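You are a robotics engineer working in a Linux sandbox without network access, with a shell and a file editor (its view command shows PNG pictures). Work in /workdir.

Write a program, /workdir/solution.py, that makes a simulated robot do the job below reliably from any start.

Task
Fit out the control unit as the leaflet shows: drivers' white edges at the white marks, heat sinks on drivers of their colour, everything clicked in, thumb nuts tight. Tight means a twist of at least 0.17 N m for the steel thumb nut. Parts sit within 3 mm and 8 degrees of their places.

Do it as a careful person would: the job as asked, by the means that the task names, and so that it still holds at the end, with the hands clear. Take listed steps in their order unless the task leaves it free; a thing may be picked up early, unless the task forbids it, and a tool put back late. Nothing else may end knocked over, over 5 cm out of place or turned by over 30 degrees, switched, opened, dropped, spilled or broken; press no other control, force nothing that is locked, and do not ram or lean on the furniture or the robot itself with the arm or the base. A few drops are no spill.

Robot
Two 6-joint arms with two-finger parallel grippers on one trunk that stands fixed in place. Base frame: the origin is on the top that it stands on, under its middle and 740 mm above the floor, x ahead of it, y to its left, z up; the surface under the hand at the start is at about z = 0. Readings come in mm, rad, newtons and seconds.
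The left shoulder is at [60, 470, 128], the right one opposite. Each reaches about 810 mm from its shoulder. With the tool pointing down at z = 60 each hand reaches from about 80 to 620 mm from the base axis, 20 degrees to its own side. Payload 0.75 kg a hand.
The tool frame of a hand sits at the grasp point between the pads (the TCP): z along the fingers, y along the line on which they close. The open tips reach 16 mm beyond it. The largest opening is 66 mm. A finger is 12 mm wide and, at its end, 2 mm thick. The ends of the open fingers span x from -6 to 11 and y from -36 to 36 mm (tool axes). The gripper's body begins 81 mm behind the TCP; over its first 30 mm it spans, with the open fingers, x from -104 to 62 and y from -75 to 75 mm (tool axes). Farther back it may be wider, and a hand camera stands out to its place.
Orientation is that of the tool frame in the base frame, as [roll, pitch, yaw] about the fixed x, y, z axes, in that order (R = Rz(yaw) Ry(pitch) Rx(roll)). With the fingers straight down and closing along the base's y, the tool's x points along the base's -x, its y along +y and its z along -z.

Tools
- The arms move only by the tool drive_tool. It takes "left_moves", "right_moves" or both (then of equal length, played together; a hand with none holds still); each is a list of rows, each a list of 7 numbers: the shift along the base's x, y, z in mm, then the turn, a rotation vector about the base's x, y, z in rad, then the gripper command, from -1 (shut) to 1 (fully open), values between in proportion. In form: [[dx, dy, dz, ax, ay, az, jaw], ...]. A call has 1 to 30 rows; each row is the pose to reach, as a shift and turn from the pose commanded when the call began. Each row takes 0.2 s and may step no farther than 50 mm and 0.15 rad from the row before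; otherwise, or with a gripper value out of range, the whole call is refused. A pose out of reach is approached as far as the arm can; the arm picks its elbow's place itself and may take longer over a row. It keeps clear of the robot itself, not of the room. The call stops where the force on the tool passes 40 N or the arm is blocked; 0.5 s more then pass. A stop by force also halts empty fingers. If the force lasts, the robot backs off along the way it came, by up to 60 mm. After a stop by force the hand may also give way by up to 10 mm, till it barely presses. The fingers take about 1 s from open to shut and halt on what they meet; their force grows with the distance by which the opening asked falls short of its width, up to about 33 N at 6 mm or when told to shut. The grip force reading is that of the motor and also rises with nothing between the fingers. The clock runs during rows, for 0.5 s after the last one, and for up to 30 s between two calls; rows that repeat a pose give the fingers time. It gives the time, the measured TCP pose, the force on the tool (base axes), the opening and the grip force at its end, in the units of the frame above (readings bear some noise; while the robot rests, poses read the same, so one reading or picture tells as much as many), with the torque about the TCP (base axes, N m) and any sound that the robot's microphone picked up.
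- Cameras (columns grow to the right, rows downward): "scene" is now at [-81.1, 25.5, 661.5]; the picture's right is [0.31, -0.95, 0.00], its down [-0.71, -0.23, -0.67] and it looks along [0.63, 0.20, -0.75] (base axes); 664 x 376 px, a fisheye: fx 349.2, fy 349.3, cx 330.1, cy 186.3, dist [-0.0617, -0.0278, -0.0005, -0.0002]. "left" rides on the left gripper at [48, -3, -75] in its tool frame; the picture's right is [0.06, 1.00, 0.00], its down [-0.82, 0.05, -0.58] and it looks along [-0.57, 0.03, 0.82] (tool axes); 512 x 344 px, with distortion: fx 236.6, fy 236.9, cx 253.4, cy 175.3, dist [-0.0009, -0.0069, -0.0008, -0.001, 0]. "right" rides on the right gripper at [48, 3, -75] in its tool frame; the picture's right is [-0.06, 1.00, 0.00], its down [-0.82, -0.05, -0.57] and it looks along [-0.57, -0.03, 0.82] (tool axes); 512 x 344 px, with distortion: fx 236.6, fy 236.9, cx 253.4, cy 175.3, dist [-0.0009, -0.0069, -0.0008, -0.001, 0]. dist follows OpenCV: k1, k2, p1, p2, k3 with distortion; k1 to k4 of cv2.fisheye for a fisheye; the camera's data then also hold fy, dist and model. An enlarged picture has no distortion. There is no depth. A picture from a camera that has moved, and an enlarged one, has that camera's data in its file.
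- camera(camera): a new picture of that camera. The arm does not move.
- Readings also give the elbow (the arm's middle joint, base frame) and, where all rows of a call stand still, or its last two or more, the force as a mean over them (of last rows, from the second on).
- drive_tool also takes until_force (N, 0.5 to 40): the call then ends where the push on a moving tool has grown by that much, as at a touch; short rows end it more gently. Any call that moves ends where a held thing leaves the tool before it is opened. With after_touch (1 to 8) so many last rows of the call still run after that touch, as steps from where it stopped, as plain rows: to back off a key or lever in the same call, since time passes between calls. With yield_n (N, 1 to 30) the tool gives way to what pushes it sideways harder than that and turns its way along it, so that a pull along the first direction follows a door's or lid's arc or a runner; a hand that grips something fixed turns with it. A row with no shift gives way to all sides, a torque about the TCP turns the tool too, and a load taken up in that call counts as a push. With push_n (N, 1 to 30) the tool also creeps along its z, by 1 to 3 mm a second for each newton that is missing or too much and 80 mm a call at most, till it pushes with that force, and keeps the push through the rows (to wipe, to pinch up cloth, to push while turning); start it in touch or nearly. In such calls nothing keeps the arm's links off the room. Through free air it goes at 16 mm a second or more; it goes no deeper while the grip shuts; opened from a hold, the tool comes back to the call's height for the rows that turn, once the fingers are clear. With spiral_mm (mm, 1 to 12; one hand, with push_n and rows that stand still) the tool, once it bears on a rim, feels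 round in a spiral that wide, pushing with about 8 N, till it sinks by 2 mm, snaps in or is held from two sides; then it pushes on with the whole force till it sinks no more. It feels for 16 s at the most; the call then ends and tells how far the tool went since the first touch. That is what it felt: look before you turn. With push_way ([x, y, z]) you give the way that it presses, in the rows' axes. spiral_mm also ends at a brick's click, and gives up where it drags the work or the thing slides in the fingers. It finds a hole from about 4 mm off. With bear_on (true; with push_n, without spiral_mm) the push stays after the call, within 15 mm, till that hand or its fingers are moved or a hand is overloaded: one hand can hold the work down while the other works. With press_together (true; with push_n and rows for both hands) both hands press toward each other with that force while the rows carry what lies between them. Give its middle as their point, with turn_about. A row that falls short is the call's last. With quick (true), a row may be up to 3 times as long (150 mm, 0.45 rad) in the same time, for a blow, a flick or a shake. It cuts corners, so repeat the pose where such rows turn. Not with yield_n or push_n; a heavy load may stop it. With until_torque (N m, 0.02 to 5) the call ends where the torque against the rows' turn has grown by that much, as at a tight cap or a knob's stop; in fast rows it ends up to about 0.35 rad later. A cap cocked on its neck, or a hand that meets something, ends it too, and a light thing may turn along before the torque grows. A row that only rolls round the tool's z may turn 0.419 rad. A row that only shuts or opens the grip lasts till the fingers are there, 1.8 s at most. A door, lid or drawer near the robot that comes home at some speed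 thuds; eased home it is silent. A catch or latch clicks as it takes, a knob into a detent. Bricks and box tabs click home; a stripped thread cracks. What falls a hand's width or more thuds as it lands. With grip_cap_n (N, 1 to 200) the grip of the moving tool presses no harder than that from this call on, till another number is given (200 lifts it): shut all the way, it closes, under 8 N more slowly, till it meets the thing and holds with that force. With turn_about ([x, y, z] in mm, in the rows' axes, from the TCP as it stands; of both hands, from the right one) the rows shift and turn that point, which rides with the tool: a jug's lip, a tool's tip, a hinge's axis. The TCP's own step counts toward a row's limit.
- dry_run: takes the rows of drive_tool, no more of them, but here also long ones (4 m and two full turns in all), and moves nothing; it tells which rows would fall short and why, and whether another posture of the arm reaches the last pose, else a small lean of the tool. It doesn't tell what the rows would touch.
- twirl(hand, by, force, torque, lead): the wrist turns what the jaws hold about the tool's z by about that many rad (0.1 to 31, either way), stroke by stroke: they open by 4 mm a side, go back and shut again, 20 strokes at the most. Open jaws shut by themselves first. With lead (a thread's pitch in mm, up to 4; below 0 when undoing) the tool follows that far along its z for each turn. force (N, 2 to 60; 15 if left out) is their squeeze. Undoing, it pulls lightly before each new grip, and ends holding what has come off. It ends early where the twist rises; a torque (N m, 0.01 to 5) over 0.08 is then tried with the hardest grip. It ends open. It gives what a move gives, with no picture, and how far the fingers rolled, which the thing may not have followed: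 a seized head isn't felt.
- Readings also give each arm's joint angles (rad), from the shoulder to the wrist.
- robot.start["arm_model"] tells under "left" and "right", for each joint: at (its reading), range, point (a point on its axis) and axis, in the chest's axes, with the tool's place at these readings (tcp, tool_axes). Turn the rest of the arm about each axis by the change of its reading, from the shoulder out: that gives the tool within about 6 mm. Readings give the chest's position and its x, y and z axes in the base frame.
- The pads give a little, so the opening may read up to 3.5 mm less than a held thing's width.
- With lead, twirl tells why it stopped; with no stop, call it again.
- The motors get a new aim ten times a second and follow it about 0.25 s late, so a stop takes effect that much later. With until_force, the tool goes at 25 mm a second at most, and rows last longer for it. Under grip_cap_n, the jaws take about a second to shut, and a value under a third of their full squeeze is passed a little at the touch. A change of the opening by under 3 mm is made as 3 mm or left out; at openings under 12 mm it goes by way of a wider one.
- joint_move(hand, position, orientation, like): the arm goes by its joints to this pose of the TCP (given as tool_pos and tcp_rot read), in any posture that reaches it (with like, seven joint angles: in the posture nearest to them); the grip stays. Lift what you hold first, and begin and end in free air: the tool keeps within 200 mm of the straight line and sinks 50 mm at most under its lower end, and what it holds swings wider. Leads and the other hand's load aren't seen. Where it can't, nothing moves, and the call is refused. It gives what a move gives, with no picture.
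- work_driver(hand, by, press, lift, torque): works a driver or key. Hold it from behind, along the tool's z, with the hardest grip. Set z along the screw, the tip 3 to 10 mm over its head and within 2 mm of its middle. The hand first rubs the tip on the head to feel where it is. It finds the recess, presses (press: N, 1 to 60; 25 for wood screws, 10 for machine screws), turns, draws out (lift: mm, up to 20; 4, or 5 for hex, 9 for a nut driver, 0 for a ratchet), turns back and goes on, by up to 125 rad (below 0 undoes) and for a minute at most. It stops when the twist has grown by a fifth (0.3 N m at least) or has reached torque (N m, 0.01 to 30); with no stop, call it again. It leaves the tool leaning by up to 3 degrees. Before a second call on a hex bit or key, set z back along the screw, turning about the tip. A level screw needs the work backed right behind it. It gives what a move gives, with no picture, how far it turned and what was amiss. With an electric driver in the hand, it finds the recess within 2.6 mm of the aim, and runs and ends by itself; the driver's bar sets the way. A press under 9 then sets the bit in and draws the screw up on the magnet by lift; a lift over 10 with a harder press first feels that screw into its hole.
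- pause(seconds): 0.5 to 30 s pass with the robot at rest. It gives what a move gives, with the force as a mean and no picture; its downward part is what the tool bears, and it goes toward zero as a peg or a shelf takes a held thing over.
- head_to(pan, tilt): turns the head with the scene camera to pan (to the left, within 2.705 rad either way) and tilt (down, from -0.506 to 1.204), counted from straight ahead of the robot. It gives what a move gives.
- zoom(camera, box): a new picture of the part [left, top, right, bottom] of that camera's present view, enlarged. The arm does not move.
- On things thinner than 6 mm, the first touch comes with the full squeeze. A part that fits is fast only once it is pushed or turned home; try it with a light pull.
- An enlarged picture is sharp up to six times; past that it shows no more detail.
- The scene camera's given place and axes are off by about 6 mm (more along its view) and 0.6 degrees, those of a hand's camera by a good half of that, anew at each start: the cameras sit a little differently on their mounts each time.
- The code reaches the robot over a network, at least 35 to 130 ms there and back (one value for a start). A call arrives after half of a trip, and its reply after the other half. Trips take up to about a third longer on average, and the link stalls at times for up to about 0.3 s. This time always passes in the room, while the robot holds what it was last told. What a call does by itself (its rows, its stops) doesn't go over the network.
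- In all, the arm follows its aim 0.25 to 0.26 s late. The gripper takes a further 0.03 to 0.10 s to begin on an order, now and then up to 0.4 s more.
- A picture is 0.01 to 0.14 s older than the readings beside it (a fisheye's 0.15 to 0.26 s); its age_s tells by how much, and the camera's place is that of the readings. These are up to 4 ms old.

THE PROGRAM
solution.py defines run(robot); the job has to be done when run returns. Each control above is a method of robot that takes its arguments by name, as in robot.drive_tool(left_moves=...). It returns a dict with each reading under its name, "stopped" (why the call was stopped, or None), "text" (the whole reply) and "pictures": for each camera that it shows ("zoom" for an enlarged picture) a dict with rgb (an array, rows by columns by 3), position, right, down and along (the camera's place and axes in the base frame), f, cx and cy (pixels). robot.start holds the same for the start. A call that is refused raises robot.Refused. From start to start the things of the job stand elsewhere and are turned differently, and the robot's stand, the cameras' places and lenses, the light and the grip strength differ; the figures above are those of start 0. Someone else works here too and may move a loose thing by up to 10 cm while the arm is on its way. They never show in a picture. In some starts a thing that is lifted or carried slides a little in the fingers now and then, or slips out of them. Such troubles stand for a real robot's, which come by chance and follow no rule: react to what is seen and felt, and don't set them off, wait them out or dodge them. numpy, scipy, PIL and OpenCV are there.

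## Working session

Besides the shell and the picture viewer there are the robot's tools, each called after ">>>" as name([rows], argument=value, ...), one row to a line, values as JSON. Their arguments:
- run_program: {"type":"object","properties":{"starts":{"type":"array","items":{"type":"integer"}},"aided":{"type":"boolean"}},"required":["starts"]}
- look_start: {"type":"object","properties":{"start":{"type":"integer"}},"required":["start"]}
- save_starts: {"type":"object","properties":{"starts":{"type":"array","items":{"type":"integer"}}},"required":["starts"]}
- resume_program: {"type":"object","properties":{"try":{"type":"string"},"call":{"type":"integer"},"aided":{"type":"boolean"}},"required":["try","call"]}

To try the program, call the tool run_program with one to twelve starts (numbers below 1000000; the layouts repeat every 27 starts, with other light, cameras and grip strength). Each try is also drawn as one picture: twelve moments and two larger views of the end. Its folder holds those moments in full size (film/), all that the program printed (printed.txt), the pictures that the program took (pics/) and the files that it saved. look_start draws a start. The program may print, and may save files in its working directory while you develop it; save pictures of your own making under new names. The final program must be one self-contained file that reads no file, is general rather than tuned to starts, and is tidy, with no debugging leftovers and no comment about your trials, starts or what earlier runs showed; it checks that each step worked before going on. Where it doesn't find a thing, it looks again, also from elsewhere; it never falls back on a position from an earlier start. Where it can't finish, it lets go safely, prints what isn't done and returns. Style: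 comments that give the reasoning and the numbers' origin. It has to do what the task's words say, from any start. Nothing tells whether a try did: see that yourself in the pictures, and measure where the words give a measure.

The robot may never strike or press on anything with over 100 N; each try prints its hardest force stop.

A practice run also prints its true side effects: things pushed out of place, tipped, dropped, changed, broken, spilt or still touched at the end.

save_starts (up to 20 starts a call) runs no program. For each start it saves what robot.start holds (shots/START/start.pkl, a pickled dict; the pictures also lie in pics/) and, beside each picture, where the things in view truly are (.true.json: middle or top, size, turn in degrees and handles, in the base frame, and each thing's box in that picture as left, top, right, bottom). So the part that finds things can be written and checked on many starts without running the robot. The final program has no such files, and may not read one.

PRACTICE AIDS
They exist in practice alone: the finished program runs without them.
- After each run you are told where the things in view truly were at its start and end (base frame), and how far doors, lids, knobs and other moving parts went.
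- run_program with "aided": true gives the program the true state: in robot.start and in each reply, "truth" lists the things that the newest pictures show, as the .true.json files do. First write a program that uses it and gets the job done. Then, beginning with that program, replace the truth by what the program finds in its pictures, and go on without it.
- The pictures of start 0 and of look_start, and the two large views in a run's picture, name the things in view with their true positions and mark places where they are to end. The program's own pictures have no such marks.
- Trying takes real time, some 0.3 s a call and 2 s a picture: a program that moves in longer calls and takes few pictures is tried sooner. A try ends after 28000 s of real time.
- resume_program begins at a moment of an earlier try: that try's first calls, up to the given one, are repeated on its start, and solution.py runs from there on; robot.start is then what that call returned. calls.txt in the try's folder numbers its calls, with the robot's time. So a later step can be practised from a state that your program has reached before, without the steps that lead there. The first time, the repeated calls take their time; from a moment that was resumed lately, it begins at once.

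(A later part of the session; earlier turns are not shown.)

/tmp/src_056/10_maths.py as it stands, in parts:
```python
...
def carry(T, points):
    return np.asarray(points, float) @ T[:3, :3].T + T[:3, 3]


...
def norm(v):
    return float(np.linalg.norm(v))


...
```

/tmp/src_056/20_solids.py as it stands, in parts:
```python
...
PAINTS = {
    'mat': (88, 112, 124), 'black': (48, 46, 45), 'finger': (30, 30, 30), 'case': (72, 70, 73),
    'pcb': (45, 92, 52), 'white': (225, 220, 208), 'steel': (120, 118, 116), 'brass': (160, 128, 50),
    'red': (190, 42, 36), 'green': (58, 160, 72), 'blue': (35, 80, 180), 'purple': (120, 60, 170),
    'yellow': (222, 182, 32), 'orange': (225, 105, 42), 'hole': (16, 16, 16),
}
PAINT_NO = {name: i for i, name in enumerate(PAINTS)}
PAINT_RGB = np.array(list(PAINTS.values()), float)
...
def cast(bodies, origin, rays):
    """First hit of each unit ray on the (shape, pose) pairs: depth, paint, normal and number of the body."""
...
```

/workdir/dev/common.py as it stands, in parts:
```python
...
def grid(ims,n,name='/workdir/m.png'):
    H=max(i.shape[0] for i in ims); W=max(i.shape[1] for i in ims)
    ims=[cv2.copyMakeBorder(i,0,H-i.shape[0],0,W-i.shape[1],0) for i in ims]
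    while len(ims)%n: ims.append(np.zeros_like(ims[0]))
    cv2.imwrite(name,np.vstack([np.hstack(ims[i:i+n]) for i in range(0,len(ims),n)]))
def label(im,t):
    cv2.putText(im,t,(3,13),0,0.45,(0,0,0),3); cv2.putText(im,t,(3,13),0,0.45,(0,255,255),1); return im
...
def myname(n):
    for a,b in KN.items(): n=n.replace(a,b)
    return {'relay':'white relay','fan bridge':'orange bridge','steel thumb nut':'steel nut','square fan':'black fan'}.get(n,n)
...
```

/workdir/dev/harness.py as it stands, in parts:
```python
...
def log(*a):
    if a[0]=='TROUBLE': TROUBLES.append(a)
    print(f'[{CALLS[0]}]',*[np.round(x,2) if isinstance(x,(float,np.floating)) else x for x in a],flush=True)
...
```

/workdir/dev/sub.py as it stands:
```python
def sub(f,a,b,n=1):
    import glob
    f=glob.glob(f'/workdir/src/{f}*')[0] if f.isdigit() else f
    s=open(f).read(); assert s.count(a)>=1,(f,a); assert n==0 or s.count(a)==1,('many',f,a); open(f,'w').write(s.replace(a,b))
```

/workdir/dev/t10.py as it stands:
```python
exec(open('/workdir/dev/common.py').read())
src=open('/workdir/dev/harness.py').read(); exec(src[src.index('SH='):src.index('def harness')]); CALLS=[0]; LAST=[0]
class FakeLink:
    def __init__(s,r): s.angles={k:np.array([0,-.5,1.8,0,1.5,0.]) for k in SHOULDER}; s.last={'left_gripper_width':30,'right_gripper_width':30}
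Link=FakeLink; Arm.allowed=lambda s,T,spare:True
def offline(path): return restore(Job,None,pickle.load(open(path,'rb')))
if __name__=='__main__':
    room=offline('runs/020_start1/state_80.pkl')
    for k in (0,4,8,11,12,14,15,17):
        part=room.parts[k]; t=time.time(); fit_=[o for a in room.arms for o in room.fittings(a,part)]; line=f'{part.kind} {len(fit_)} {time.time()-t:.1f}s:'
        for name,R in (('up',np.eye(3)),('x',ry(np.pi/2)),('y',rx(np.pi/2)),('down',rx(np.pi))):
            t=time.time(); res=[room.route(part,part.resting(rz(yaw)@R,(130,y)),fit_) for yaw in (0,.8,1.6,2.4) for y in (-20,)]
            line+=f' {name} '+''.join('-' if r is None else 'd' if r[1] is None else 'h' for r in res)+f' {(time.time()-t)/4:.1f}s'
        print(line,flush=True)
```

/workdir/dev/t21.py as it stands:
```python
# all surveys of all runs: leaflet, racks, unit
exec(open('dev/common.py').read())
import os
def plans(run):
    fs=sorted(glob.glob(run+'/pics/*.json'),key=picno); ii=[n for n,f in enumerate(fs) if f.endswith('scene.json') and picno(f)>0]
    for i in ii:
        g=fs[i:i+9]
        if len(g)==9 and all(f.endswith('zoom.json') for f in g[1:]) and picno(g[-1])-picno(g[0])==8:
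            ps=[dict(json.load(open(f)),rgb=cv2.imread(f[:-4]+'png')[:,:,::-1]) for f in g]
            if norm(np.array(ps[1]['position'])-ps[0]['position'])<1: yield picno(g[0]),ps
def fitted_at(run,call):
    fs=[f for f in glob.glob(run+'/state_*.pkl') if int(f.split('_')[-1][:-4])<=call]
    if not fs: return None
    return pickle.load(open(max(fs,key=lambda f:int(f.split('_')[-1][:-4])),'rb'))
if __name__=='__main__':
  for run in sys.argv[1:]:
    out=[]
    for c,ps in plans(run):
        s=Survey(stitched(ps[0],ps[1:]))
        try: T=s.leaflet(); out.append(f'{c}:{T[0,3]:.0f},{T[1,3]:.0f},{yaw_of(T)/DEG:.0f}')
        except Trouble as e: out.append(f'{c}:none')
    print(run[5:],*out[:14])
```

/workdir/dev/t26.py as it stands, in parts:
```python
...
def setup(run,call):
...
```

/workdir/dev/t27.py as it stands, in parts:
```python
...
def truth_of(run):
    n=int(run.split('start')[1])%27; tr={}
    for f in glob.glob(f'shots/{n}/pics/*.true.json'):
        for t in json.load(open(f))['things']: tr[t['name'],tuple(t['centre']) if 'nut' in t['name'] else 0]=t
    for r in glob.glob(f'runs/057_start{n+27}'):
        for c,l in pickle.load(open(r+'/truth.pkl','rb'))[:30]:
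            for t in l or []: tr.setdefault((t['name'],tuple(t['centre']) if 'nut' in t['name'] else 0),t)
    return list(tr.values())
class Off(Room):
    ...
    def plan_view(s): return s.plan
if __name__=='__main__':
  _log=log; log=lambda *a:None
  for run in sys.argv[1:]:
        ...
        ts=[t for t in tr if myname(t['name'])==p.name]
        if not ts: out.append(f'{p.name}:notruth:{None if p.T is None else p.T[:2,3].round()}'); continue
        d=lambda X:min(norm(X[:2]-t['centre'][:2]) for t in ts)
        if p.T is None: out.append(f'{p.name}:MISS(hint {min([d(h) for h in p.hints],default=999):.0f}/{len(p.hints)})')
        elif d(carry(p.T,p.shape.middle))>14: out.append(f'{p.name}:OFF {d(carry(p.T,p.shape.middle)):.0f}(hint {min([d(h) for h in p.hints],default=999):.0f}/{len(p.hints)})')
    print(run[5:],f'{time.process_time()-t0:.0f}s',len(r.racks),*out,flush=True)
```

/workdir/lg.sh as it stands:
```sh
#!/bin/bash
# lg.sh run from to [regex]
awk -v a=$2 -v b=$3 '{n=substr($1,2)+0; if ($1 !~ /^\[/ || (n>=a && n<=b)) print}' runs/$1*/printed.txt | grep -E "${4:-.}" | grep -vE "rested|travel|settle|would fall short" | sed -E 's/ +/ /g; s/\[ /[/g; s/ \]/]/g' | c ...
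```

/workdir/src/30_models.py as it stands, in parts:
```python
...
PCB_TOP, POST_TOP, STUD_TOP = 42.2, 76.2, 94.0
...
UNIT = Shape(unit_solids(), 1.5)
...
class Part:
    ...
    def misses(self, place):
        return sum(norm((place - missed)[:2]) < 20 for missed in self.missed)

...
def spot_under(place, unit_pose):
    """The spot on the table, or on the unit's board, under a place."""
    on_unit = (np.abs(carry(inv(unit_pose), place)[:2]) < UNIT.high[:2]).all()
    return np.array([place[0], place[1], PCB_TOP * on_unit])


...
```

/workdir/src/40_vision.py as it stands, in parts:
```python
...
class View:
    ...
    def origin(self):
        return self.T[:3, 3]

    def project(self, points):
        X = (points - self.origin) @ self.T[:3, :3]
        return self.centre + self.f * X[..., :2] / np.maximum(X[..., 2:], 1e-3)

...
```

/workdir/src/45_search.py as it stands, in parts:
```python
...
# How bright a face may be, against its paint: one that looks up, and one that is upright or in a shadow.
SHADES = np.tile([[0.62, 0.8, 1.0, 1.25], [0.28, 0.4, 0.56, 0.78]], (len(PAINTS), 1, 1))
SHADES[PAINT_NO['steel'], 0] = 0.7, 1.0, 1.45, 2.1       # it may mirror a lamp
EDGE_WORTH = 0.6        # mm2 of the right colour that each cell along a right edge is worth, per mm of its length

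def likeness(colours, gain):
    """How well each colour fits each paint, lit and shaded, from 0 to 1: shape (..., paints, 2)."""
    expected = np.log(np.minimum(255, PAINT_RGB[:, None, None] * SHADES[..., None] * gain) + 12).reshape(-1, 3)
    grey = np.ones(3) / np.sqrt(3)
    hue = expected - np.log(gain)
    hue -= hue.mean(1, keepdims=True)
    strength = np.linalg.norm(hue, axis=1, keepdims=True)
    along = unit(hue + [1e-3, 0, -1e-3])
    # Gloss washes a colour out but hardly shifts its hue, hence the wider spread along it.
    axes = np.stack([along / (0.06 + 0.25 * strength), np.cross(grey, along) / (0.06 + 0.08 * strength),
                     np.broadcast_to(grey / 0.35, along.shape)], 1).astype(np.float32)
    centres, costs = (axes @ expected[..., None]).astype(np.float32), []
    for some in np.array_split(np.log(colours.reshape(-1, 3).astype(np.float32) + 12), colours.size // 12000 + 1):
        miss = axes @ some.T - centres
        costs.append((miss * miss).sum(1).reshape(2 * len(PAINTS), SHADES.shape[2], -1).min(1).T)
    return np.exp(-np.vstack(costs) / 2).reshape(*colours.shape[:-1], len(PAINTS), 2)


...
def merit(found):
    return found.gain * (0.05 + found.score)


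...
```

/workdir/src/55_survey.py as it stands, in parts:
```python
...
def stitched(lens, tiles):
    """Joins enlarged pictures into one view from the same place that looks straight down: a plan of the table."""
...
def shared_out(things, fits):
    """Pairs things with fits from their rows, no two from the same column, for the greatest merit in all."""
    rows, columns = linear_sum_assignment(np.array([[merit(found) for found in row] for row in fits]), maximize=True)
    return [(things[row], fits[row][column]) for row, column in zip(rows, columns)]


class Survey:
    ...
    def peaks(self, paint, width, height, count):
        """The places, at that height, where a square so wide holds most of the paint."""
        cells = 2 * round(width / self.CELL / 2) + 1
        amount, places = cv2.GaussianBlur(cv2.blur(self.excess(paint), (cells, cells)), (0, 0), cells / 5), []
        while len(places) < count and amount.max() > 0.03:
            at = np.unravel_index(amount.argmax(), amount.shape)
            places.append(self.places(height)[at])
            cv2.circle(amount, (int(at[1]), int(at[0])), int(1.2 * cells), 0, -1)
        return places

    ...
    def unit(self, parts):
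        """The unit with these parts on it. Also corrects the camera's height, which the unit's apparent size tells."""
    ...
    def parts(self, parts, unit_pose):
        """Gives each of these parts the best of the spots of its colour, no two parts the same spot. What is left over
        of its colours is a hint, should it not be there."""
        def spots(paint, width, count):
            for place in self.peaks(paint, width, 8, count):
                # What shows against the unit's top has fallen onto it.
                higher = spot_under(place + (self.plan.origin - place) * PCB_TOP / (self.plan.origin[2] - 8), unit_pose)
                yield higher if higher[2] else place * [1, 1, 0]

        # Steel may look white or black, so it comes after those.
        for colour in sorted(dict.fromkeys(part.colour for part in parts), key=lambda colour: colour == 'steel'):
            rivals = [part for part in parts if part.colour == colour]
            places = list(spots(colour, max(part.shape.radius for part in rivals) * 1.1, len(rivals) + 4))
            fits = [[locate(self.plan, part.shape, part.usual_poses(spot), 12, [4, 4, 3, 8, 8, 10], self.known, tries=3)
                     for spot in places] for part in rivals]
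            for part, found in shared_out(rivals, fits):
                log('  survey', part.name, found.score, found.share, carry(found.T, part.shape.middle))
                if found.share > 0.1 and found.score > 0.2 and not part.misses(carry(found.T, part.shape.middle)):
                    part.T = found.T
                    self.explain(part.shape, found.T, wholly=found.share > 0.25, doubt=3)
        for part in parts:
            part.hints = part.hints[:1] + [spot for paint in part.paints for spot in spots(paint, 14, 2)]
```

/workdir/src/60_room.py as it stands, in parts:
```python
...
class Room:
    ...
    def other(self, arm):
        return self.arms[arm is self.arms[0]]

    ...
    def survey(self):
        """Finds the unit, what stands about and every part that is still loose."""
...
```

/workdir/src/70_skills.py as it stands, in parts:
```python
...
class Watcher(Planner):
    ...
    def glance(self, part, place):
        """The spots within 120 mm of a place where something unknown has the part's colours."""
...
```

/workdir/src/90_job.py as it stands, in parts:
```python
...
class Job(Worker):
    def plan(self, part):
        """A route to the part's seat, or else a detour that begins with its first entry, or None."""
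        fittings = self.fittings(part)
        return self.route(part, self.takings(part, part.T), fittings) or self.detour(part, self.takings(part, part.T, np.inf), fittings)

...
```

```bash
cd /workdir; python - <<'E'
import pickle,glob,json
for n in (27,28,30,34,36):
    t=pickle.load(open(f'runs/057_start{n}/truth.pkl','rb')); S={}
    for c,l in t:
        for e in l or []:
            if 'nut' in e['name'] or 'fan' in e['name'] and 'bridge' not in e['name']: S.setdefault((e['name'],tuple(e['centre'])),c)
    print(n,S)
E
ls runs/057_start27; cat dev/x_data.py
```

```text
27 {('steel thumb nut', (484.0, -8.0, 7.0)): 14}
28 {('steel thumb nut', (391.0, -172.0, 7.0)): 1}
30 {}
34 {}
36 {('steel thumb nut', (326.0, -160.0, 7.0)): 1}
calls.txt
dev.pkl
film
film.png
pics
printed.txt
solution.py
state_79.pkl
truth.pkl
ALL=[]
_g=Counting.__getattr__
def _ga(s,n):
    f=_g(s,n)
    def g(**k):
        r=f(**k)
        if r.get('truth'): ALL.append((CALLS[0],r['truth']))
        return r
    return g
Counting.__getattr__=_ga
def body(room):
    # views from high up, all over the table
    for arm in room.arms:
        s=np.sign(SHOULDER[arm.side][1]); arm.open_to(66)
        for place in ((200,s*590,0),(270,s*380,0),(440,s*330,0),(470,s*90,0),(190,s*130,0)):
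            for q in room.viewpoints(arm,np.array(place,float),300,1):
                try: room.travel(arm,q)
                except Trouble as e: log('TROUBLE',e); continue
                arm.follow([q]*3); arm.look(np.array(place,float),130); log('VIEW',arm.side,place)
        room.park(arm)
    pickle.dump(ALL,open('truth.pkl','wb')); print('\n'*3+' '*1500)
def run(robot): harness(robot,Job,body)
```

```bash
cd /workdir; cat > dev/t28.py <<'E'
# survey offline: picture with beliefs (yellow) and hints (magenta)
exec(open('dev/t27.py').read().split("if __name__=='__main__':\n  _log")[0])
ims=[]
for run in sys.argv[1:]:
    c,ps=next(plans(run)); plan=stitched(ps[0],ps[1:]); r=Off(plan); r.survey()
    im=np.ascontiguousarray(np.clip(plan.rgb/plan.gain*1.1,0,255).astype('u1')[:,:,::-1])
    for p in r.parts:
        if p.T is not None:
            q=plan.project(carry(p.T,p.shape.middle)).astype(int); cv2.circle(im,tuple(q.tolist()),32,(0,255,255),1); cv2.putText(im,p.name,(q[0]-50,q[1]+48),0,.6,(0,255,255),1)
        for h in p.hints:
            q=plan.project(h).astype(int); cv2.circle(im,tuple(q.tolist()),20,(255,0,255),1); cv2.putText(im,p.colour,(q[0]-20,q[1]-24),0,.5,(255,0,255),1)
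    ims.append(cv2.resize(im[150:],None,fx=.8,fy=.8,interpolation=cv2.INTER_AREA))
grid(ims,1)
E
rm -f m.png; python dev/t28.py runs/057_start28 runs/057_start31 | grep -E 'green|relay'
```

```text
  survey green driver 0.64 0.56 [187.576 465.432   6.852]
  survey green sink 0.52 0.56 [ 123.776 -346.522    7.259]
  survey green block 0.71 0.7 [ 128.221 -345.37     7.941]
  survey white relay 0.26 0.2 [ 353.617 -385.099    6.806]
  survey green driver 0.81 0.59 [ 75.005 266.145   6.967]
  survey green sink 0.55 0.29 [428.989  74.53   47.574]
  survey green block 0.73 0.64 [ 274.079 -216.993    7.438]
  survey white relay 0.76 0.67 [ 213.329 -305.716    9.117]
```

View /workdir/m.png

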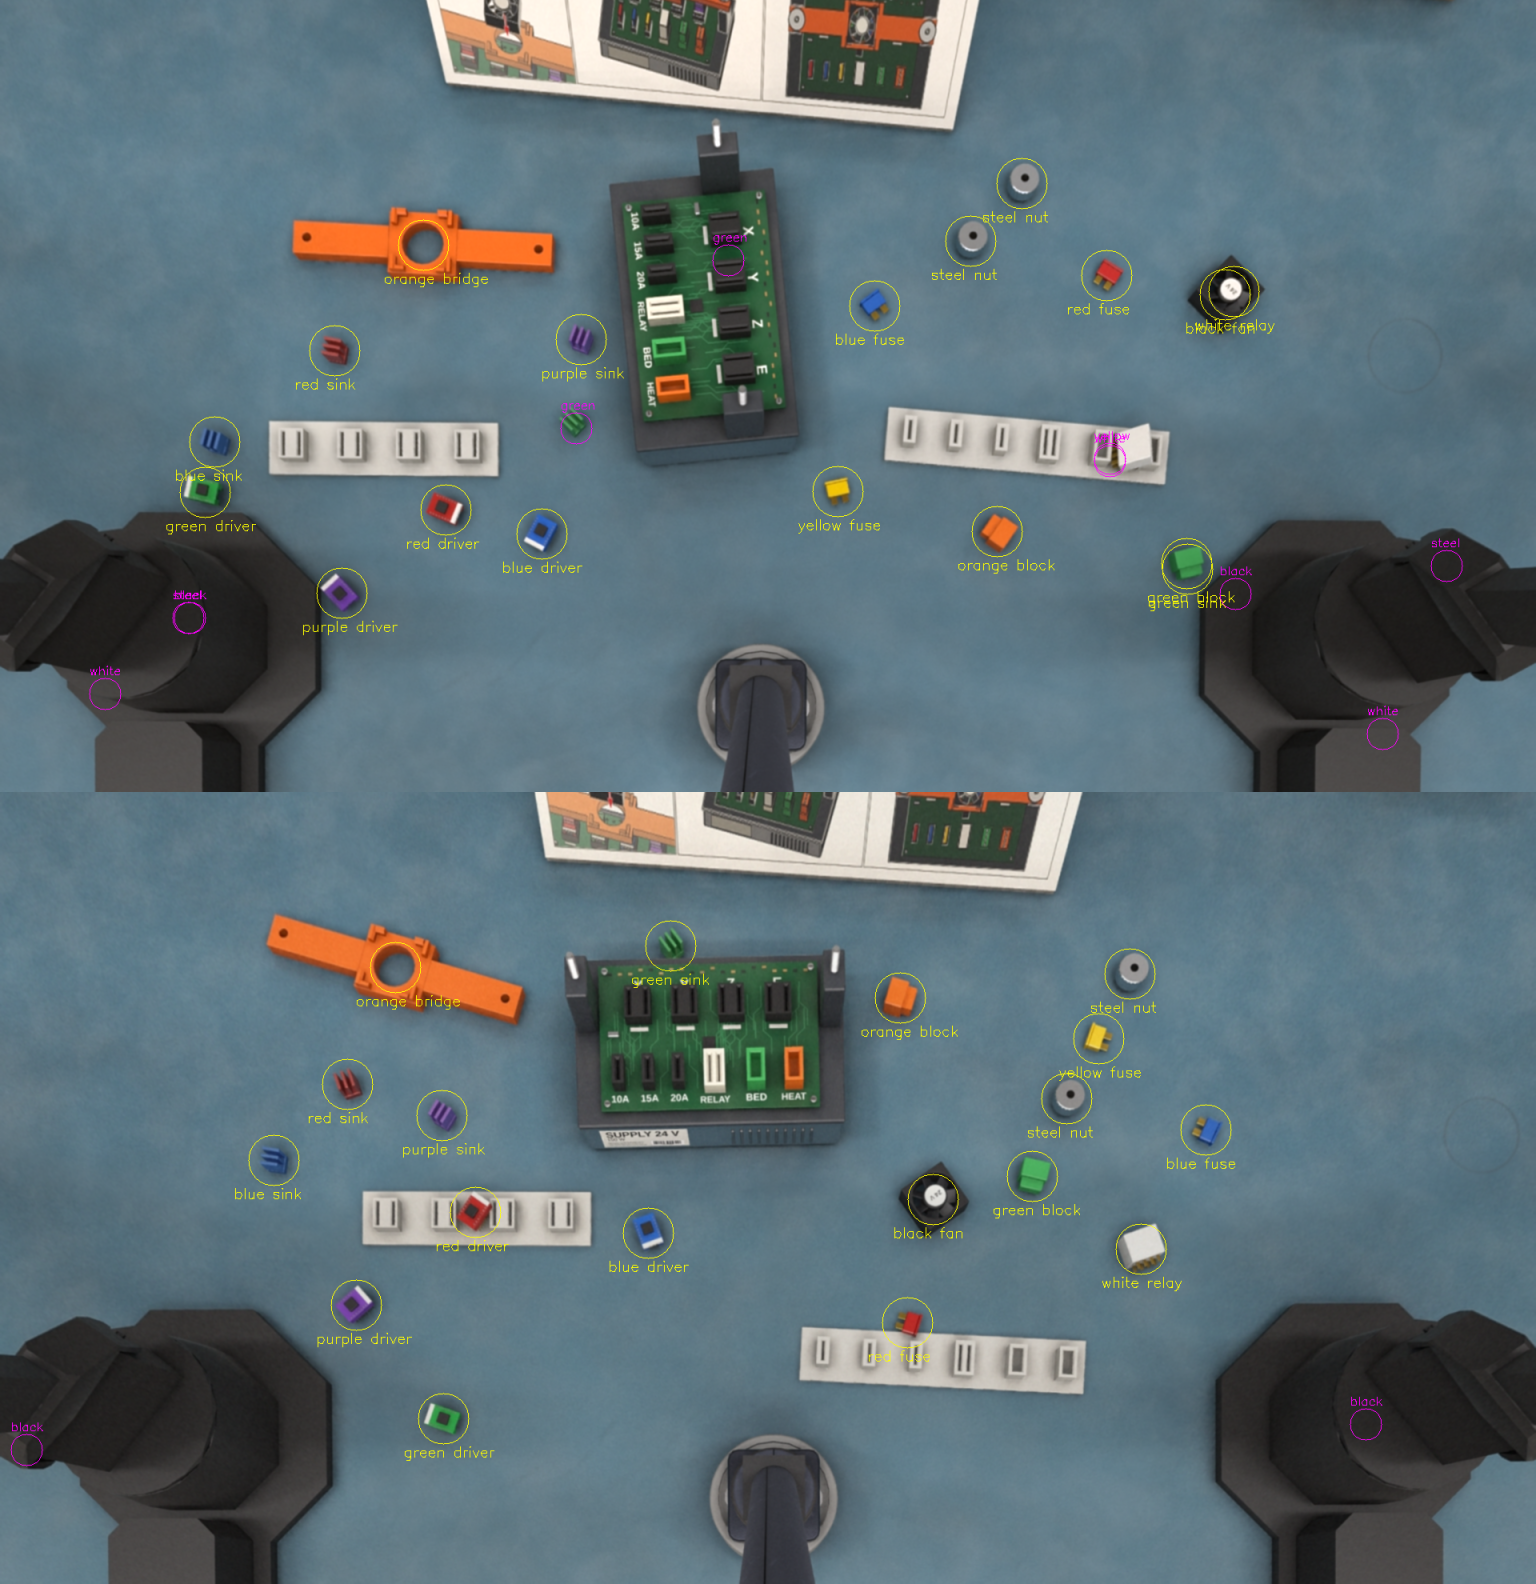

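```bash
cd /workdir; cat dev/sub.py; python - <<'E'
exec(open('dev/sub.py').read())
sub('55','''                # What shows against the unit's top has fallen onto it.
                higher = spot_under(place + (self.plan.origin - place) * PCB_TOP / (self.plan.origin[2] - 8), unit_pose)
                yield higher if higher[2] else place * [1, 1, 0]

        # Steel may look white or black, so it comes after those.
        for colour in sorted(dict.fromkeys(part.colour for part in parts), key=lambda colour: colour == 'steel'):''',
'''                # What shows against the unit's top has fallen onto it.
                way = place - self.plan.origin
                depth = cast([(UNIT, unit_pose)], self.plan.origin, unit(way)[None])[0][0]
                yield spot_under(self.plan.origin + unit(way) * min(depth, norm(way)), unit_pose)

        # Drivers and the fan have white on them, and steel may look white or black: so those two colours come last.
        for colour in sorted(dict.fromkeys(part.colour for part in parts), key=lambda colour: {'white': 1, 'steel': 2}.get(colour, 0)):''')
sub('55','''            for part, found in shared_out(rivals, fits):
                log('  survey', part.name, found.score, found.share, carry(found.T, part.shape.middle))
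                if found.share > 0.1 and found.score > 0.2 and not part.misses(carry(found.T, part.shape.middle)):
''','''            for part, found in sorted(shared_out(rivals, fits), key=lambda pair: -merit(pair[1])):
                middle = carry(found.T, part.shape.middle)
                log('  survey', part.name, found.score, found.share, middle)
                free = all(other.T is None or norm(carry(other.T, other.shape.middle) - middle) > 12 for other in parts)
                if free and found.share > 0.1 and found.score > 0.2 and not part.misses(middle):
''')
sub('55','''        while len(places) < count and amount.max() > 0.03:
''','''        amount *= amount == cv2.dilate(amount, np.ones((3, 3)))
        while len(places) < count and amount.max() > 0.03:
''')
E
sed -i "s/elif d(carry(p.T,p.shape.middle))>14:/elif d(carry(p.T,p.shape.middle))>20 and p.kind!='nut':/; s/if not ts: out.append(f'{p.name}:notruth:{None if p.T is None else p.T\[:2,3\].round()}'); continue/if not ts: out+=[p.name+':None'][p.T is not None:]; continue/" dev/t27.py
(python dev/t27.py runs/057_start{27,28,29,30,31,32,33,34,35,36} > /tmp/a.txt 2>&1 &  python dev/t27.py runs/056_start{0,1,2,4,6,7,8,9} runs/050_start{12,13} > /tmp/b.txt 2>&1; wait); cat /tmp/a.txt /tmp/b.txt
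```

```text
def sub(f,a,b,n=1):
    import glob
    f=glob.glob(f'/workdir/src/{f}*')[0] if f.isdigit() else f
    s=open(f).read(); assert s.count(a)>=1,(f,a); assert n==0 or s.count(a)==1,('many',f,a); open(f,'w').write(s.replace(a,b))
057_start27 10s 2
057_start28 10s 2 white relay:MISS(hint 16/4)
057_start29 10s 2
057_start30 10s 2
057_start31 11s 2
057_start32 10s 2
057_start33 10s 2
057_start34 10s 2
057_start35 10s 2 green driver:MISS(hint 999/0) blue driver:MISS(hint 1/1)
057_start36 10s 2
056_start0 11s 2
056_start1 11s 2 white relay:MISS(hint 11/4)
056_start2 10s 2
056_start4 11s 2
056_start6 10s 2
056_start7 10s 2
056_start8 10s 2 green driver:MISS(hint 999/0) blue driver:MISS(hint 11/1)
056_start9 10s 2
050_start12 10s 2
050_start13 11s 2
```

```bash
cd /workdir; cat dev/t26.py; grep -n "def bodies" -A6 src/50_arm.py; grep -n "def look" -A22 src/50_arm.py; grep VIEW runs/057_start35/printed.txt
```

```text
# replay see_loose: run:call:part:spread[:x,y,z]   (place given => part.T unknown)
exec(open('/workdir/dev/t10.py').read().split("if __name__")[0])
C={}
def setup(run,call):
    D=C[run]=C.get(run) or load_views('/workdir/runs/'+run)
    v=[v for v in D['views'] if v['call']==int(call)][-1]
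    f=max((f for f in glob.glob(f'/workdir/runs/{run}/state_*.pkl') if int(f.split('_')[-1][:-4])<=int(call)),key=lambda f:int(f.split('_')[-1][:-4]))
    room=offline(f); room.unit=v['unit']; view=view_of(v)
    class A:
        def look(s,*a): return view
        def bodies(s): return [(fingers(round(v['opening']*2)/2),v['tool'])]
    return room,A(),view
if __name__=='__main__':
  ims=[]
  for a in sys.argv[1:]:
    run,call,k,spread,*X=a.split(':'); room,arm,view=setup(run,call); part=room.parts[int(k)]
    place=np.array(eval(X[0]),float) if X else None
    if X: part.T=None
    t=time.time(); print(a); ok=room.see_loose(arm,part,float(spread),place); print('   ->',ok,round(time.time()-t,1),'s')
    ims.append(label(crop(view,place if part.T is None else carry(part.T,part.shape.middle),32,[(part.shape,part.T)] if ok else [],300),a[:22]))
  grid(ims,4)
183:    def bodies(self):
184-        """What of the hand hides things from its camera."""
185-        return [(fingers(round(self.opening * 2) / 2), self.T)] + ([(self.held.shape, self.T @ self.grip)] if self.held else [])
186-
187-    def look(self, points, margin=0.0):
188-        """An enlarged picture that shows these points with so many mm round them."""
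189-        lens, X = self.lens, carry(inv(self.T @ self.eye), np.atleast_2d(points))
187:    def look(self, points, margin=0.0):
188-        """An enlarged picture that shows these points with so many mm round them."""
189-        lens, X = self.lens, carry(inv(self.T @ self.eye), np.atleast_2d(points))
190-        depth = np.maximum(X[:, 2:], 30)
191-        at, pad = lens['f'] * X[:, :2] / depth + [lens['cx'], lens['cy']], lens['f'] * margin / depth
192-        size = np.array(lens['rgb'].shape[1::-1], float)
193-        low, high = np.clip((at - pad).min(0), 0, size), np.clip((at + pad).max(0), 0, size)
194-        # The shapes are true to about 0.2 mm: more than 6 pixels a mm would only show their faults.
195-        half = size / 2 * np.clip(max(((high - low) / size).max(), lens['f'] / depth.min() / 6), 1 / 6, 1)
196-        middle = np.clip((low + high) / 2, half, size - half)
197-        return View(self.link.zoom(self.side, [*(middle - half), *(middle + half)]), self.T @ self.eye, self.tint)
198-
199-    def rows(self, aims):
200-        A, *rest = (forward(self.side, q + droop(q) + self.bias) for q in (self.aim, *aims))
201-        rows, turn = [], np.zeros(3)
202-        for B in rest:
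203-            # Past half a turn the rotation vector goes on growing rather than flipping over.
204-            w = rotvec(B[:3, :3] @ A[:3, :3].T)
205-            turn = min(w, w - 2 * np.pi * unit(w), key=lambda v: norm(v - turn))
206-            rows.append([*map(float, B[:3, 3] - A[:3, 3]), *map(float, turn), self.jaw])
207-        return {f'{self.side}_moves': rows}
208-
209-    def allowed(self, T, spare):
[88] VIEW left (200, np.float64(590.0), 0)
[91] VIEW left (270, np.float64(380.0), 0)
[94] VIEW left (440, np.float64(330.0), 0)
[97] VIEW left (470, np.float64(90.0), 0)
[100] VIEW left (190, np.float64(130.0), 0)
[106] VIEW right (200, np.float64(-590.0), 0)
[109] VIEW right (270, np.float64(-380.0), 0)
[112] VIEW right (440, np.float64(-330.0), 0)
[115] VIEW right (470, np.float64(-90.0), 0)
[118] VIEW right (190, np.float64(-130.0), 0)
```

```bash
cd /workdir; cat > dev/t29.py <<'E'
# glance offline: each part in a wide view in turn is unknown
exec(open('dev/t26.py').read().split("if __name__=='__main__':\n  ims")[0])
import re
exec(open('dev/t27.py').read().split("def truth_of")[1].split("class Off")[0].join(["def truth_of",""]))
tot=[0,0,0]
for run in sys.argv[1:]:
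    tr=truth_of('runs/'+run); out=[]
    for c,pl in re.findall(r'\[(\d+)\] VIEW \w+ (.*)',open(f'runs/{run}/printed.txt').read()):
        place=np.array(eval(pl),float); room,arm,view=setup(run,c); room.look_from=lambda *a:arm; log=lambda *a:None
        for p in room.parts:
            if p.kind=='bridge': continue
            ts=[np.array(t['centre']) for t in tr if myname(t['name'])==p.name]
            if p.kind in('nut','fan'): ts=[] if p.T is None else [carry(p.T,p.shape.middle)]
            here=[t for t in ts if norm((t-place)[:2])<115]
            if not here and np.random.rand()>.25: continue
            sp=room.glance(p,place); tot[2]+=sum(min([norm((s-t)[:2]) for t in ts],default=99)>22 for s in sp)
            if here:
                d=min([norm((s-here[0])[:2]) for s in sp],default=999); tot[0]+=1; tot[1]+=d<22
                if d>=22: out.append(f'{c}:{p.name}:{d:.0f}@{norm((here[0]-place)[:2]):.0f}')
    print(run,*out,tot,flush=True)
E
(python dev/t29.py 057_start{27,28,29,30,31} > /tmp/a.txt 2>&1 &  python dev/t29.py 057_start{32,33,34,35,36} > /tmp/b.txt 2>&1; wait); cat /tmp/a.txt /tmp/b.txt
```

```text
057_start27 [10, 10, 7]
057_start28 89:blue sink:999@87 98:blue driver:999@67 107:white relay:999@94 [21, 18, 11]
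057_start29 100:red fuse:999@76 115:steel nut:999@111 [32, 27, 19]
057_start30 90:red driver:999@86 90:purple driver:999@59 [44, 37, 22]
057_start31 89:purple driver:999@110 [57, 49, 29]
057_start32 95:blue fuse:999@112 98:blue driver:999@4 [11, 9, 4]
057_start33 89:red driver:999@71 89:purple driver:999@78 [23, 19, 9]
057_start34 [34, 30, 11]
057_start35 88:green driver:999@84 [43, 38, 22]
057_start36 89:green driver:999@82 [56, 50, 28]
```

```bash
cd /workdir; cat > dev/t30.py <<'E'
exec(open('dev/t26.py').read().split("if __name__=='__main__':\n  ims")[0])
exec(open('dev/t27.py').read().split("def truth_of")[1].split("class Off")[0].join(["def truth_of",""]))
ims=[]
for a in sys.argv[1:]:
    run,c=a.split(':'); room,arm,view=setup(run,c); im=np.ascontiguousarray(np.clip(view.rgb/view.gain*1.1,0,255).astype('u1')[:,:,::-1])
    for t in truth_of('runs/'+run):
        q=view.project(np.array(t['centre'])).astype(int); cv2.circle(im,tuple(q.tolist()),22,(0,255,255),1); cv2.putText(im,myname(t['name']),(q[0]-30,q[1]+34),0,.4,(0,255,255),1)
    ims.append(label(im,a))
grid(ims,3)
E
rm -f m.png; python dev/t30.py 057_start28:89 057_start28:98 057_start30:90 057_start32:98 057_start33:89 057_start35:88 057_start36:89 057_start29:100 057_start28:107
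```

```text
(no output)
```

View /workdir/m.png

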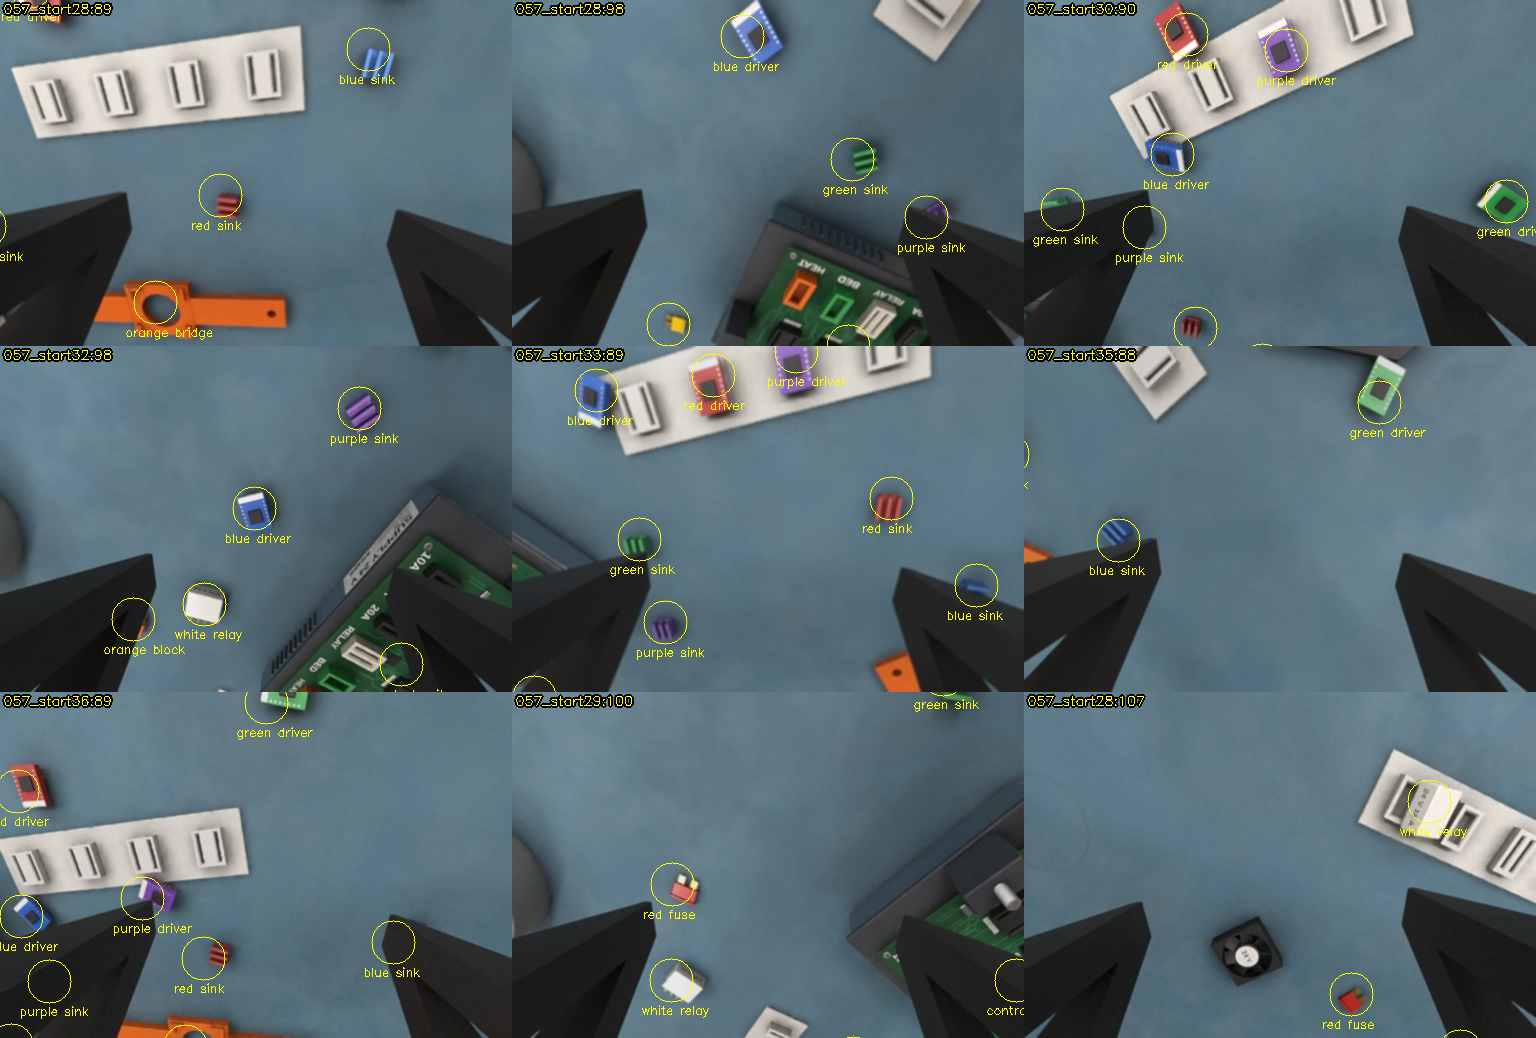

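```bash
cd /workdir; grep -n "PAINTS\b" -A8 src/20_solids.py | head -24; python - <<'E'
exec(open('dev/t26.py').read().split("if __name__=='__main__':\n  ims")[0])
for run,c,xy,n in (('057_start28',89,(378,62),'blue'),('057_start28',98,(262,48),'blue'),('057_start30',90,(152,14),'red'),('057_start30',90,(265,68),'purple'),('057_start32',98,(264,170),'blue'),('057_start33',89,(197,28),'red'),('057_start35',88,(364,32),'green'),('057_start29',100,(172,203),'red'),('057_start33',89,(376,160),'red')):
    room,arm,view=setup(run,c); px=view.rgb[xy[1]-1:xy[1]+2,xy[0]-1:xy[0]+2].reshape(-1,3).mean(0); col=px/view.gain
    A=np.c_[PAINT_RGB[PAINT_NO[n]],np.ones(3)]; x=np.linalg.lstsq(A,col,rcond=None)[0]
    print(n,col,PAINT_RGB[PAINT_NO[n]],x,A@x-col,likeness(px[None],view.gain)[0,[PAINT_NO[n],0]].max(1))
E
```

```text
5:PAINTS = {
6-    'mat': (88, 112, 124), 'black': (48, 46, 45), 'finger': (30, 30, 30), 'case': (72, 70, 73),
7-    'pcb': (45, 92, 52), 'white': (225, 220, 208), 'steel': (120, 118, 116), 'brass': (160, 128, 50),
8-    'red': (190, 42, 36), 'green': (58, 160, 72), 'blue': (35, 80, 180), 'purple': (120, 60, 170),
9-    'yellow': (222, 182, 32), 'orange': (225, 105, 42), 'hole': (16, 16, 16),
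10-}
11:PAINT_NO = {name: i for i, name in enumerate(PAINTS)}
12:PAINT_RGB = np.array(list(PAINTS.values()), float)
13-
14-
15-class Solid:
16-    """The convex hull of some points. A decal is drawn but takes no room."""
17-
18-    def __init__(self, points, paint, decal=False):
19-        self.points = np.array(points, float)
20-        self.paint, self.decal = PAINT_NO[paint], decal
--
33:        return Solid(carry(T, self.points), list(PAINTS)[self.paint], self.decal)
34-
35-
36-def box(x, y, z, paint, bevel=0.0, decal=False):
37-    """x, y, z: (low, high), or one number for a width centred on 0."""
38-    spans = np.array([s if np.ndim(s) else (-s / 2, s / 2) for s in (x, y, z)], float)
39-    middle, half = spans.mean(1), np.abs(spans[:, 1] - spans[:, 0]) / 2
blue [105.425 146.731 209.196] [ 35.  80. 180.] [ 0.701 84.9  ] [ 3.993 -5.79   1.797] [0.047 0.073]
blue [ 78.883 110.829 183.159] [ 35.  80. 180.] [ 0.72  53.507] [-0.182  0.264 -0.082] [0.239 0.003]
red [178.276  76.792  73.638] [190.  42.  36.] [ 0.682 48.613] [-0.019  0.48  -0.461] [0.248 0.   ]
purple [129.608  88.758 171.885] [120.  60. 170.] [ 0.753 42.207] [ 2.987 -1.358 -1.629] [0.477 0.   ]
blue [ 51.107  74.832 128.437] [ 35.  80. 180.] [ 0.534 32.305] [-0.12   0.174 -0.054] [0.358 0.001]
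red [180.773  91.081  88.173] [190.  42.  36.] [ 0.603 66.099] [-0.014  0.363 -0.349] [0.078 0.   ]
green [111.645 162.594 116.723] [ 58. 160.  72.] [ 0.507 81.288] [-0.937 -0.149  1.086] [0.144 0.003]
red [192.976 101.914  98.601] [190.  42.  36.] [ 0.614 76.317] [-0.007  0.189 -0.182] [0.032 0.   ]
red [157.147  77.624  73.781] [190.  42.  36.] [ 0.539 54.657] [ 0.012 -0.309  0.297] [0.196 0.   ]
```

```bash
cd /workdir; python - <<'E'
exec(open('dev/sub.py').read())
sub('45','''SHADES = np.tile([[0.62, 0.8, 1.0, 1.25], [0.28, 0.4, 0.56, 0.78]], (len(PAINTS), 1, 1))
SHADES[PAINT_NO['steel'], 0] = 0.7, 1.0, 1.45, 2.1       # it may mirror a lamp
''','''SHADES = np.tile([[0.62, 0.8, 1.0, 1.25, 0.62], [0.28, 0.4, 0.56, 0.78, 0.4]], (len(PAINTS), 1, 1))
SHADES[PAINT_NO['steel'], 0] = 0.7, 1.0, 1.45, 2.1, 2.1       # it may mirror a lamp
# The last shade of each coloured paint has a veil of glare over it.
TONES = PAINT_RGB[:, None, None] * SHADES[..., None]
TONES[np.ptp(PAINT_RGB, axis=1) > 90, :, -1] += [[58], [22]]
''')
sub('45','np.minimum(255, PAINT_RGB[:, None, None] * SHADES[..., None] * gain)','np.minimum(255, TONES * gain)')
E
(python dev/t29.py 057_start{27,28,29,30,31} > /tmp/a.txt 2>&1 &  python dev/t29.py 057_start{32,33,34,35,36} > /tmp/b.txt 2>&1; wait); cat /tmp/a.txt /tmp/b.txt
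(python dev/t27.py runs/057_start{27,28,29,30,31,32,33,34,35,36} > /tmp/a.txt 2>&1 &  python dev/t27.py runs/056_start{0,1,2,4,6,7,8,9} runs/050_start{12,13} > /tmp/b.txt 2>&1; wait); cat /tmp/a.txt /tmp/b.txt | grep -v 's 2$'
```

```text
057_start27 [10, 10, 4]
057_start28 107:white relay:999@94 [21, 20, 12]
057_start29 115:steel nut:999@111 [32, 30, 18]
057_start30 [44, 42, 22]
057_start31 89:purple driver:999@110 [57, 54, 27]
057_start32 95:blue fuse:999@112 [11, 10, 7]
057_start33 [23, 22, 22]
057_start34 [34, 33, 30]
057_start35 97:orange block:999@72 [43, 41, 42]
057_start36 [56, 54, 49]
057_start28 11s 2 white relay:MISS(hint 16/4)
057_start35 11s 2 green driver:MISS(hint 464/2)
056_start1 12s 2 white relay:MISS(hint 12/4)
056_start8 11s 2 green driver:MISS(hint 420/2)
```

```bash
cd /workdir; W=170 ./lg.sh 056_start7 330 480 '^\[' | grep -E 'see|TROUBLE|HEARD|survey purple d|STOP|PLAN' | head -50
```

```text
[349] PLAN purple driver 3 left 1 4.0 7.7 left 4.0 4.07
[355] see purple driver 24 0.37 0.48 [345.26 73.04 45.35] moved [0.32 1.84 -2.] tilt 16.35
[355] see purple driver 570 0.46 0.85 [345.77 72.08 49.83] moved [0.84 0.88 2.48] tilt 1.01
[355] PLAN purple driver 3 left 1 5.92 6.93 right 3.84 5.66
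[359] see purple driver 24 0.4 0.62 [343.61 71.79 42.67] moved [-2.16 -0.3 -7.16] tilt 1.36
[359] see purple driver 570 0.45 0.97 [345.78 72.18 50.16] moved [0.01 0.1 0.32] tilt 0.75
[359] TROUBLE the purple driver is not where it was
[378] PLAN purple driver 3 left 1 4.0 7.62 left 4.0 4.07
[384] see purple driver 24 0.42 0.5 [345.31 71.96 46.07] moved [0.4 0.59 -0.95] tilt 15.92
[384] see purple driver 570 0.45 0.83 [345.51 71.93 49.94] moved [0.6 0.56 2.93] tilt 0.8
[384] TROUBLE the purple driver is not where it was
[403] PLAN purple driver 3 left 1 4.0 7.57 left 4.0 4.07
[408] see purple driver 24 0.4 0.48 [345.55 72.02 45.6] moved [0.67 0.51 -1.22] tilt 15.92
[408] see purple driver 570 0.45 0.84 [345.9 71.95 49.85] moved [1.03 0.44 3.03] tilt 0.67
[408] TROUBLE the purple driver is not where it was
[427] PLAN purple driver 3 left 1 4.0 7.68 left 4.0 4.07
[433] see purple driver 24 0.34 0.55 [346.84 72.41 47.71] moved [1.79 1.19 0.67] tilt 4.98
[433] see purple driver 570 0.45 0.85 [345.82 71.98 49.86] moved [0.77 0.75 2.83] tilt 0.93
[433] PLAN purple driver 3 right 1 6.88 12.47 left 0.0 0.08
[440] see purple driver 24 0.51 0.58 [346.35 72.85 40.92] moved [0.54 0.88 -8.94] tilt 10.62
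[440] see purple driver 570 0.64 0.79 [345.58 72.34 48.89] moved [-0.24 0.36 -0.98] tilt 0.95
[440] PLAN purple driver 3 right 1 6.88 11.56 left 0.0 0.08
[444] see purple driver 24 0.46 0.62 [346.34 72.11 40.52] moved [0.76 -0.23 -8.36] tilt 7.09
[444] see purple driver 570 0.62 0.84 [345.1 72.07 51.12] moved [-0.47 -0.26 2.23] tilt 1.54
[444] TROUBLE the purple driver looks different from each side
[447] PLAN purple driver 3 left 1 4.96 5.65 right 3.84 5.65
[453] see purple driver 24 0.3 0.55 [348.26 73.63 50.5] moved [3.16 1.55 -0.61] tilt 8.31
[453] see purple driver 570 0.44 0.9 [345.86 72.1 49.99] moved [0.75 0.03 -1.12] tilt 0.87
[453] TROUBLE the purple driver is not where it was
[473] PLAN purple driver 3 left 1 4.0 7.67 left 4.0 4.07
[479] see purple driver 24 0.43 0.49 [345.06 72.65 45.4] moved [0.07 1.36 -1.74] tilt 15.91
[479] see purple driver 570 0.44 0.84 [345.41 71.98 49.55] moved [0.42 0.69 2.41] tilt 0.45
[479] TROUBLE the purple driver is not where it was
```

```bash
cd /workdir; rm -f m.png; python dev/t26.py 056_start7:{355,384,433,440,444,453}:3:25:345,72,48 056_start1:{}:11:25 2>&1 | head -30
```

```text
056_start7:355:3:25:345,72,48
  see purple driver 24 0.41 0.58 [345.446  72.508  45.622] moved [ 0.446  0.508 -2.378] tilt 14.6
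  see purple driver 570 0.71 1.01 [345.371  71.825  48.705] moved [ 0.371 -0.175  0.705] tilt 0.1
   -> True 4.3 s
056_start7:384:3:25:345,72,48
  see purple driver 24 0.39 0.67 [346.972  72.466  48.636] moved [1.972 0.466 0.636] tilt 8.63
  see purple driver 570 0.74 1.01 [345.225  71.768  49.142] moved [ 0.225 -0.232  1.142] tilt 0.23
   -> True 4.2 s
056_start7:433:3:25:345,72,48
  see purple driver 24 0.43 0.57 [345.512  72.424  45.915] moved [ 0.512  0.424 -2.085] tilt 15.21
  see purple driver 570 0.72 1.01 [345.463  71.744  48.857] moved [ 0.463 -0.256  0.857] tilt 0.22
   -> True 4.3 s
056_start7:440:3:25:345,72,48
  see purple driver 24 0.48 0.58 [346.351  72.853  40.929] moved [ 1.351  0.853 -7.071] tilt 10.65
  see purple driver 570 0.43 0.91 [345.364  72.434  55.79 ] moved [0.364 0.434 7.79 ] tilt 24.29
   -> True 4.4 s
056_start7:444:3:25:345,72,48
  see purple driver 24 0.46 0.61 [346.331  72.137  40.446] moved [ 1.331  0.137 -7.554] tilt 6.57
  see purple driver 570 0.42 0.96 [345.534  72.481  53.764] moved [0.534 0.481 5.764] tilt 22.96
   -> True 4.3 s
056_start7:453:3:25:345,72,48
  see purple driver 24 0.39 0.62 [348.412  73.816  50.876] moved [3.412 1.816 2.876] tilt 8.33
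  see purple driver 570 0.72 1.01 [345.07   71.906  48.248] moved [ 0.07  -0.094  0.248] tilt 1.18
   -> True 4.6 s
Traceback (most recent call last):
  File "/workdir/dev/t26.py", line 16, in <module>
    run,call,k,spread,*X=a.split(':'); room,arm,view=setup(run,call); part=room.parts[int(k)]
                                                     ~~~~~^^^^^^^^^^
  File "/workdir/dev/t26.py", line 6, in setup
    v=[v for v in D['views'] if v['call']==int(call)][-1]
```

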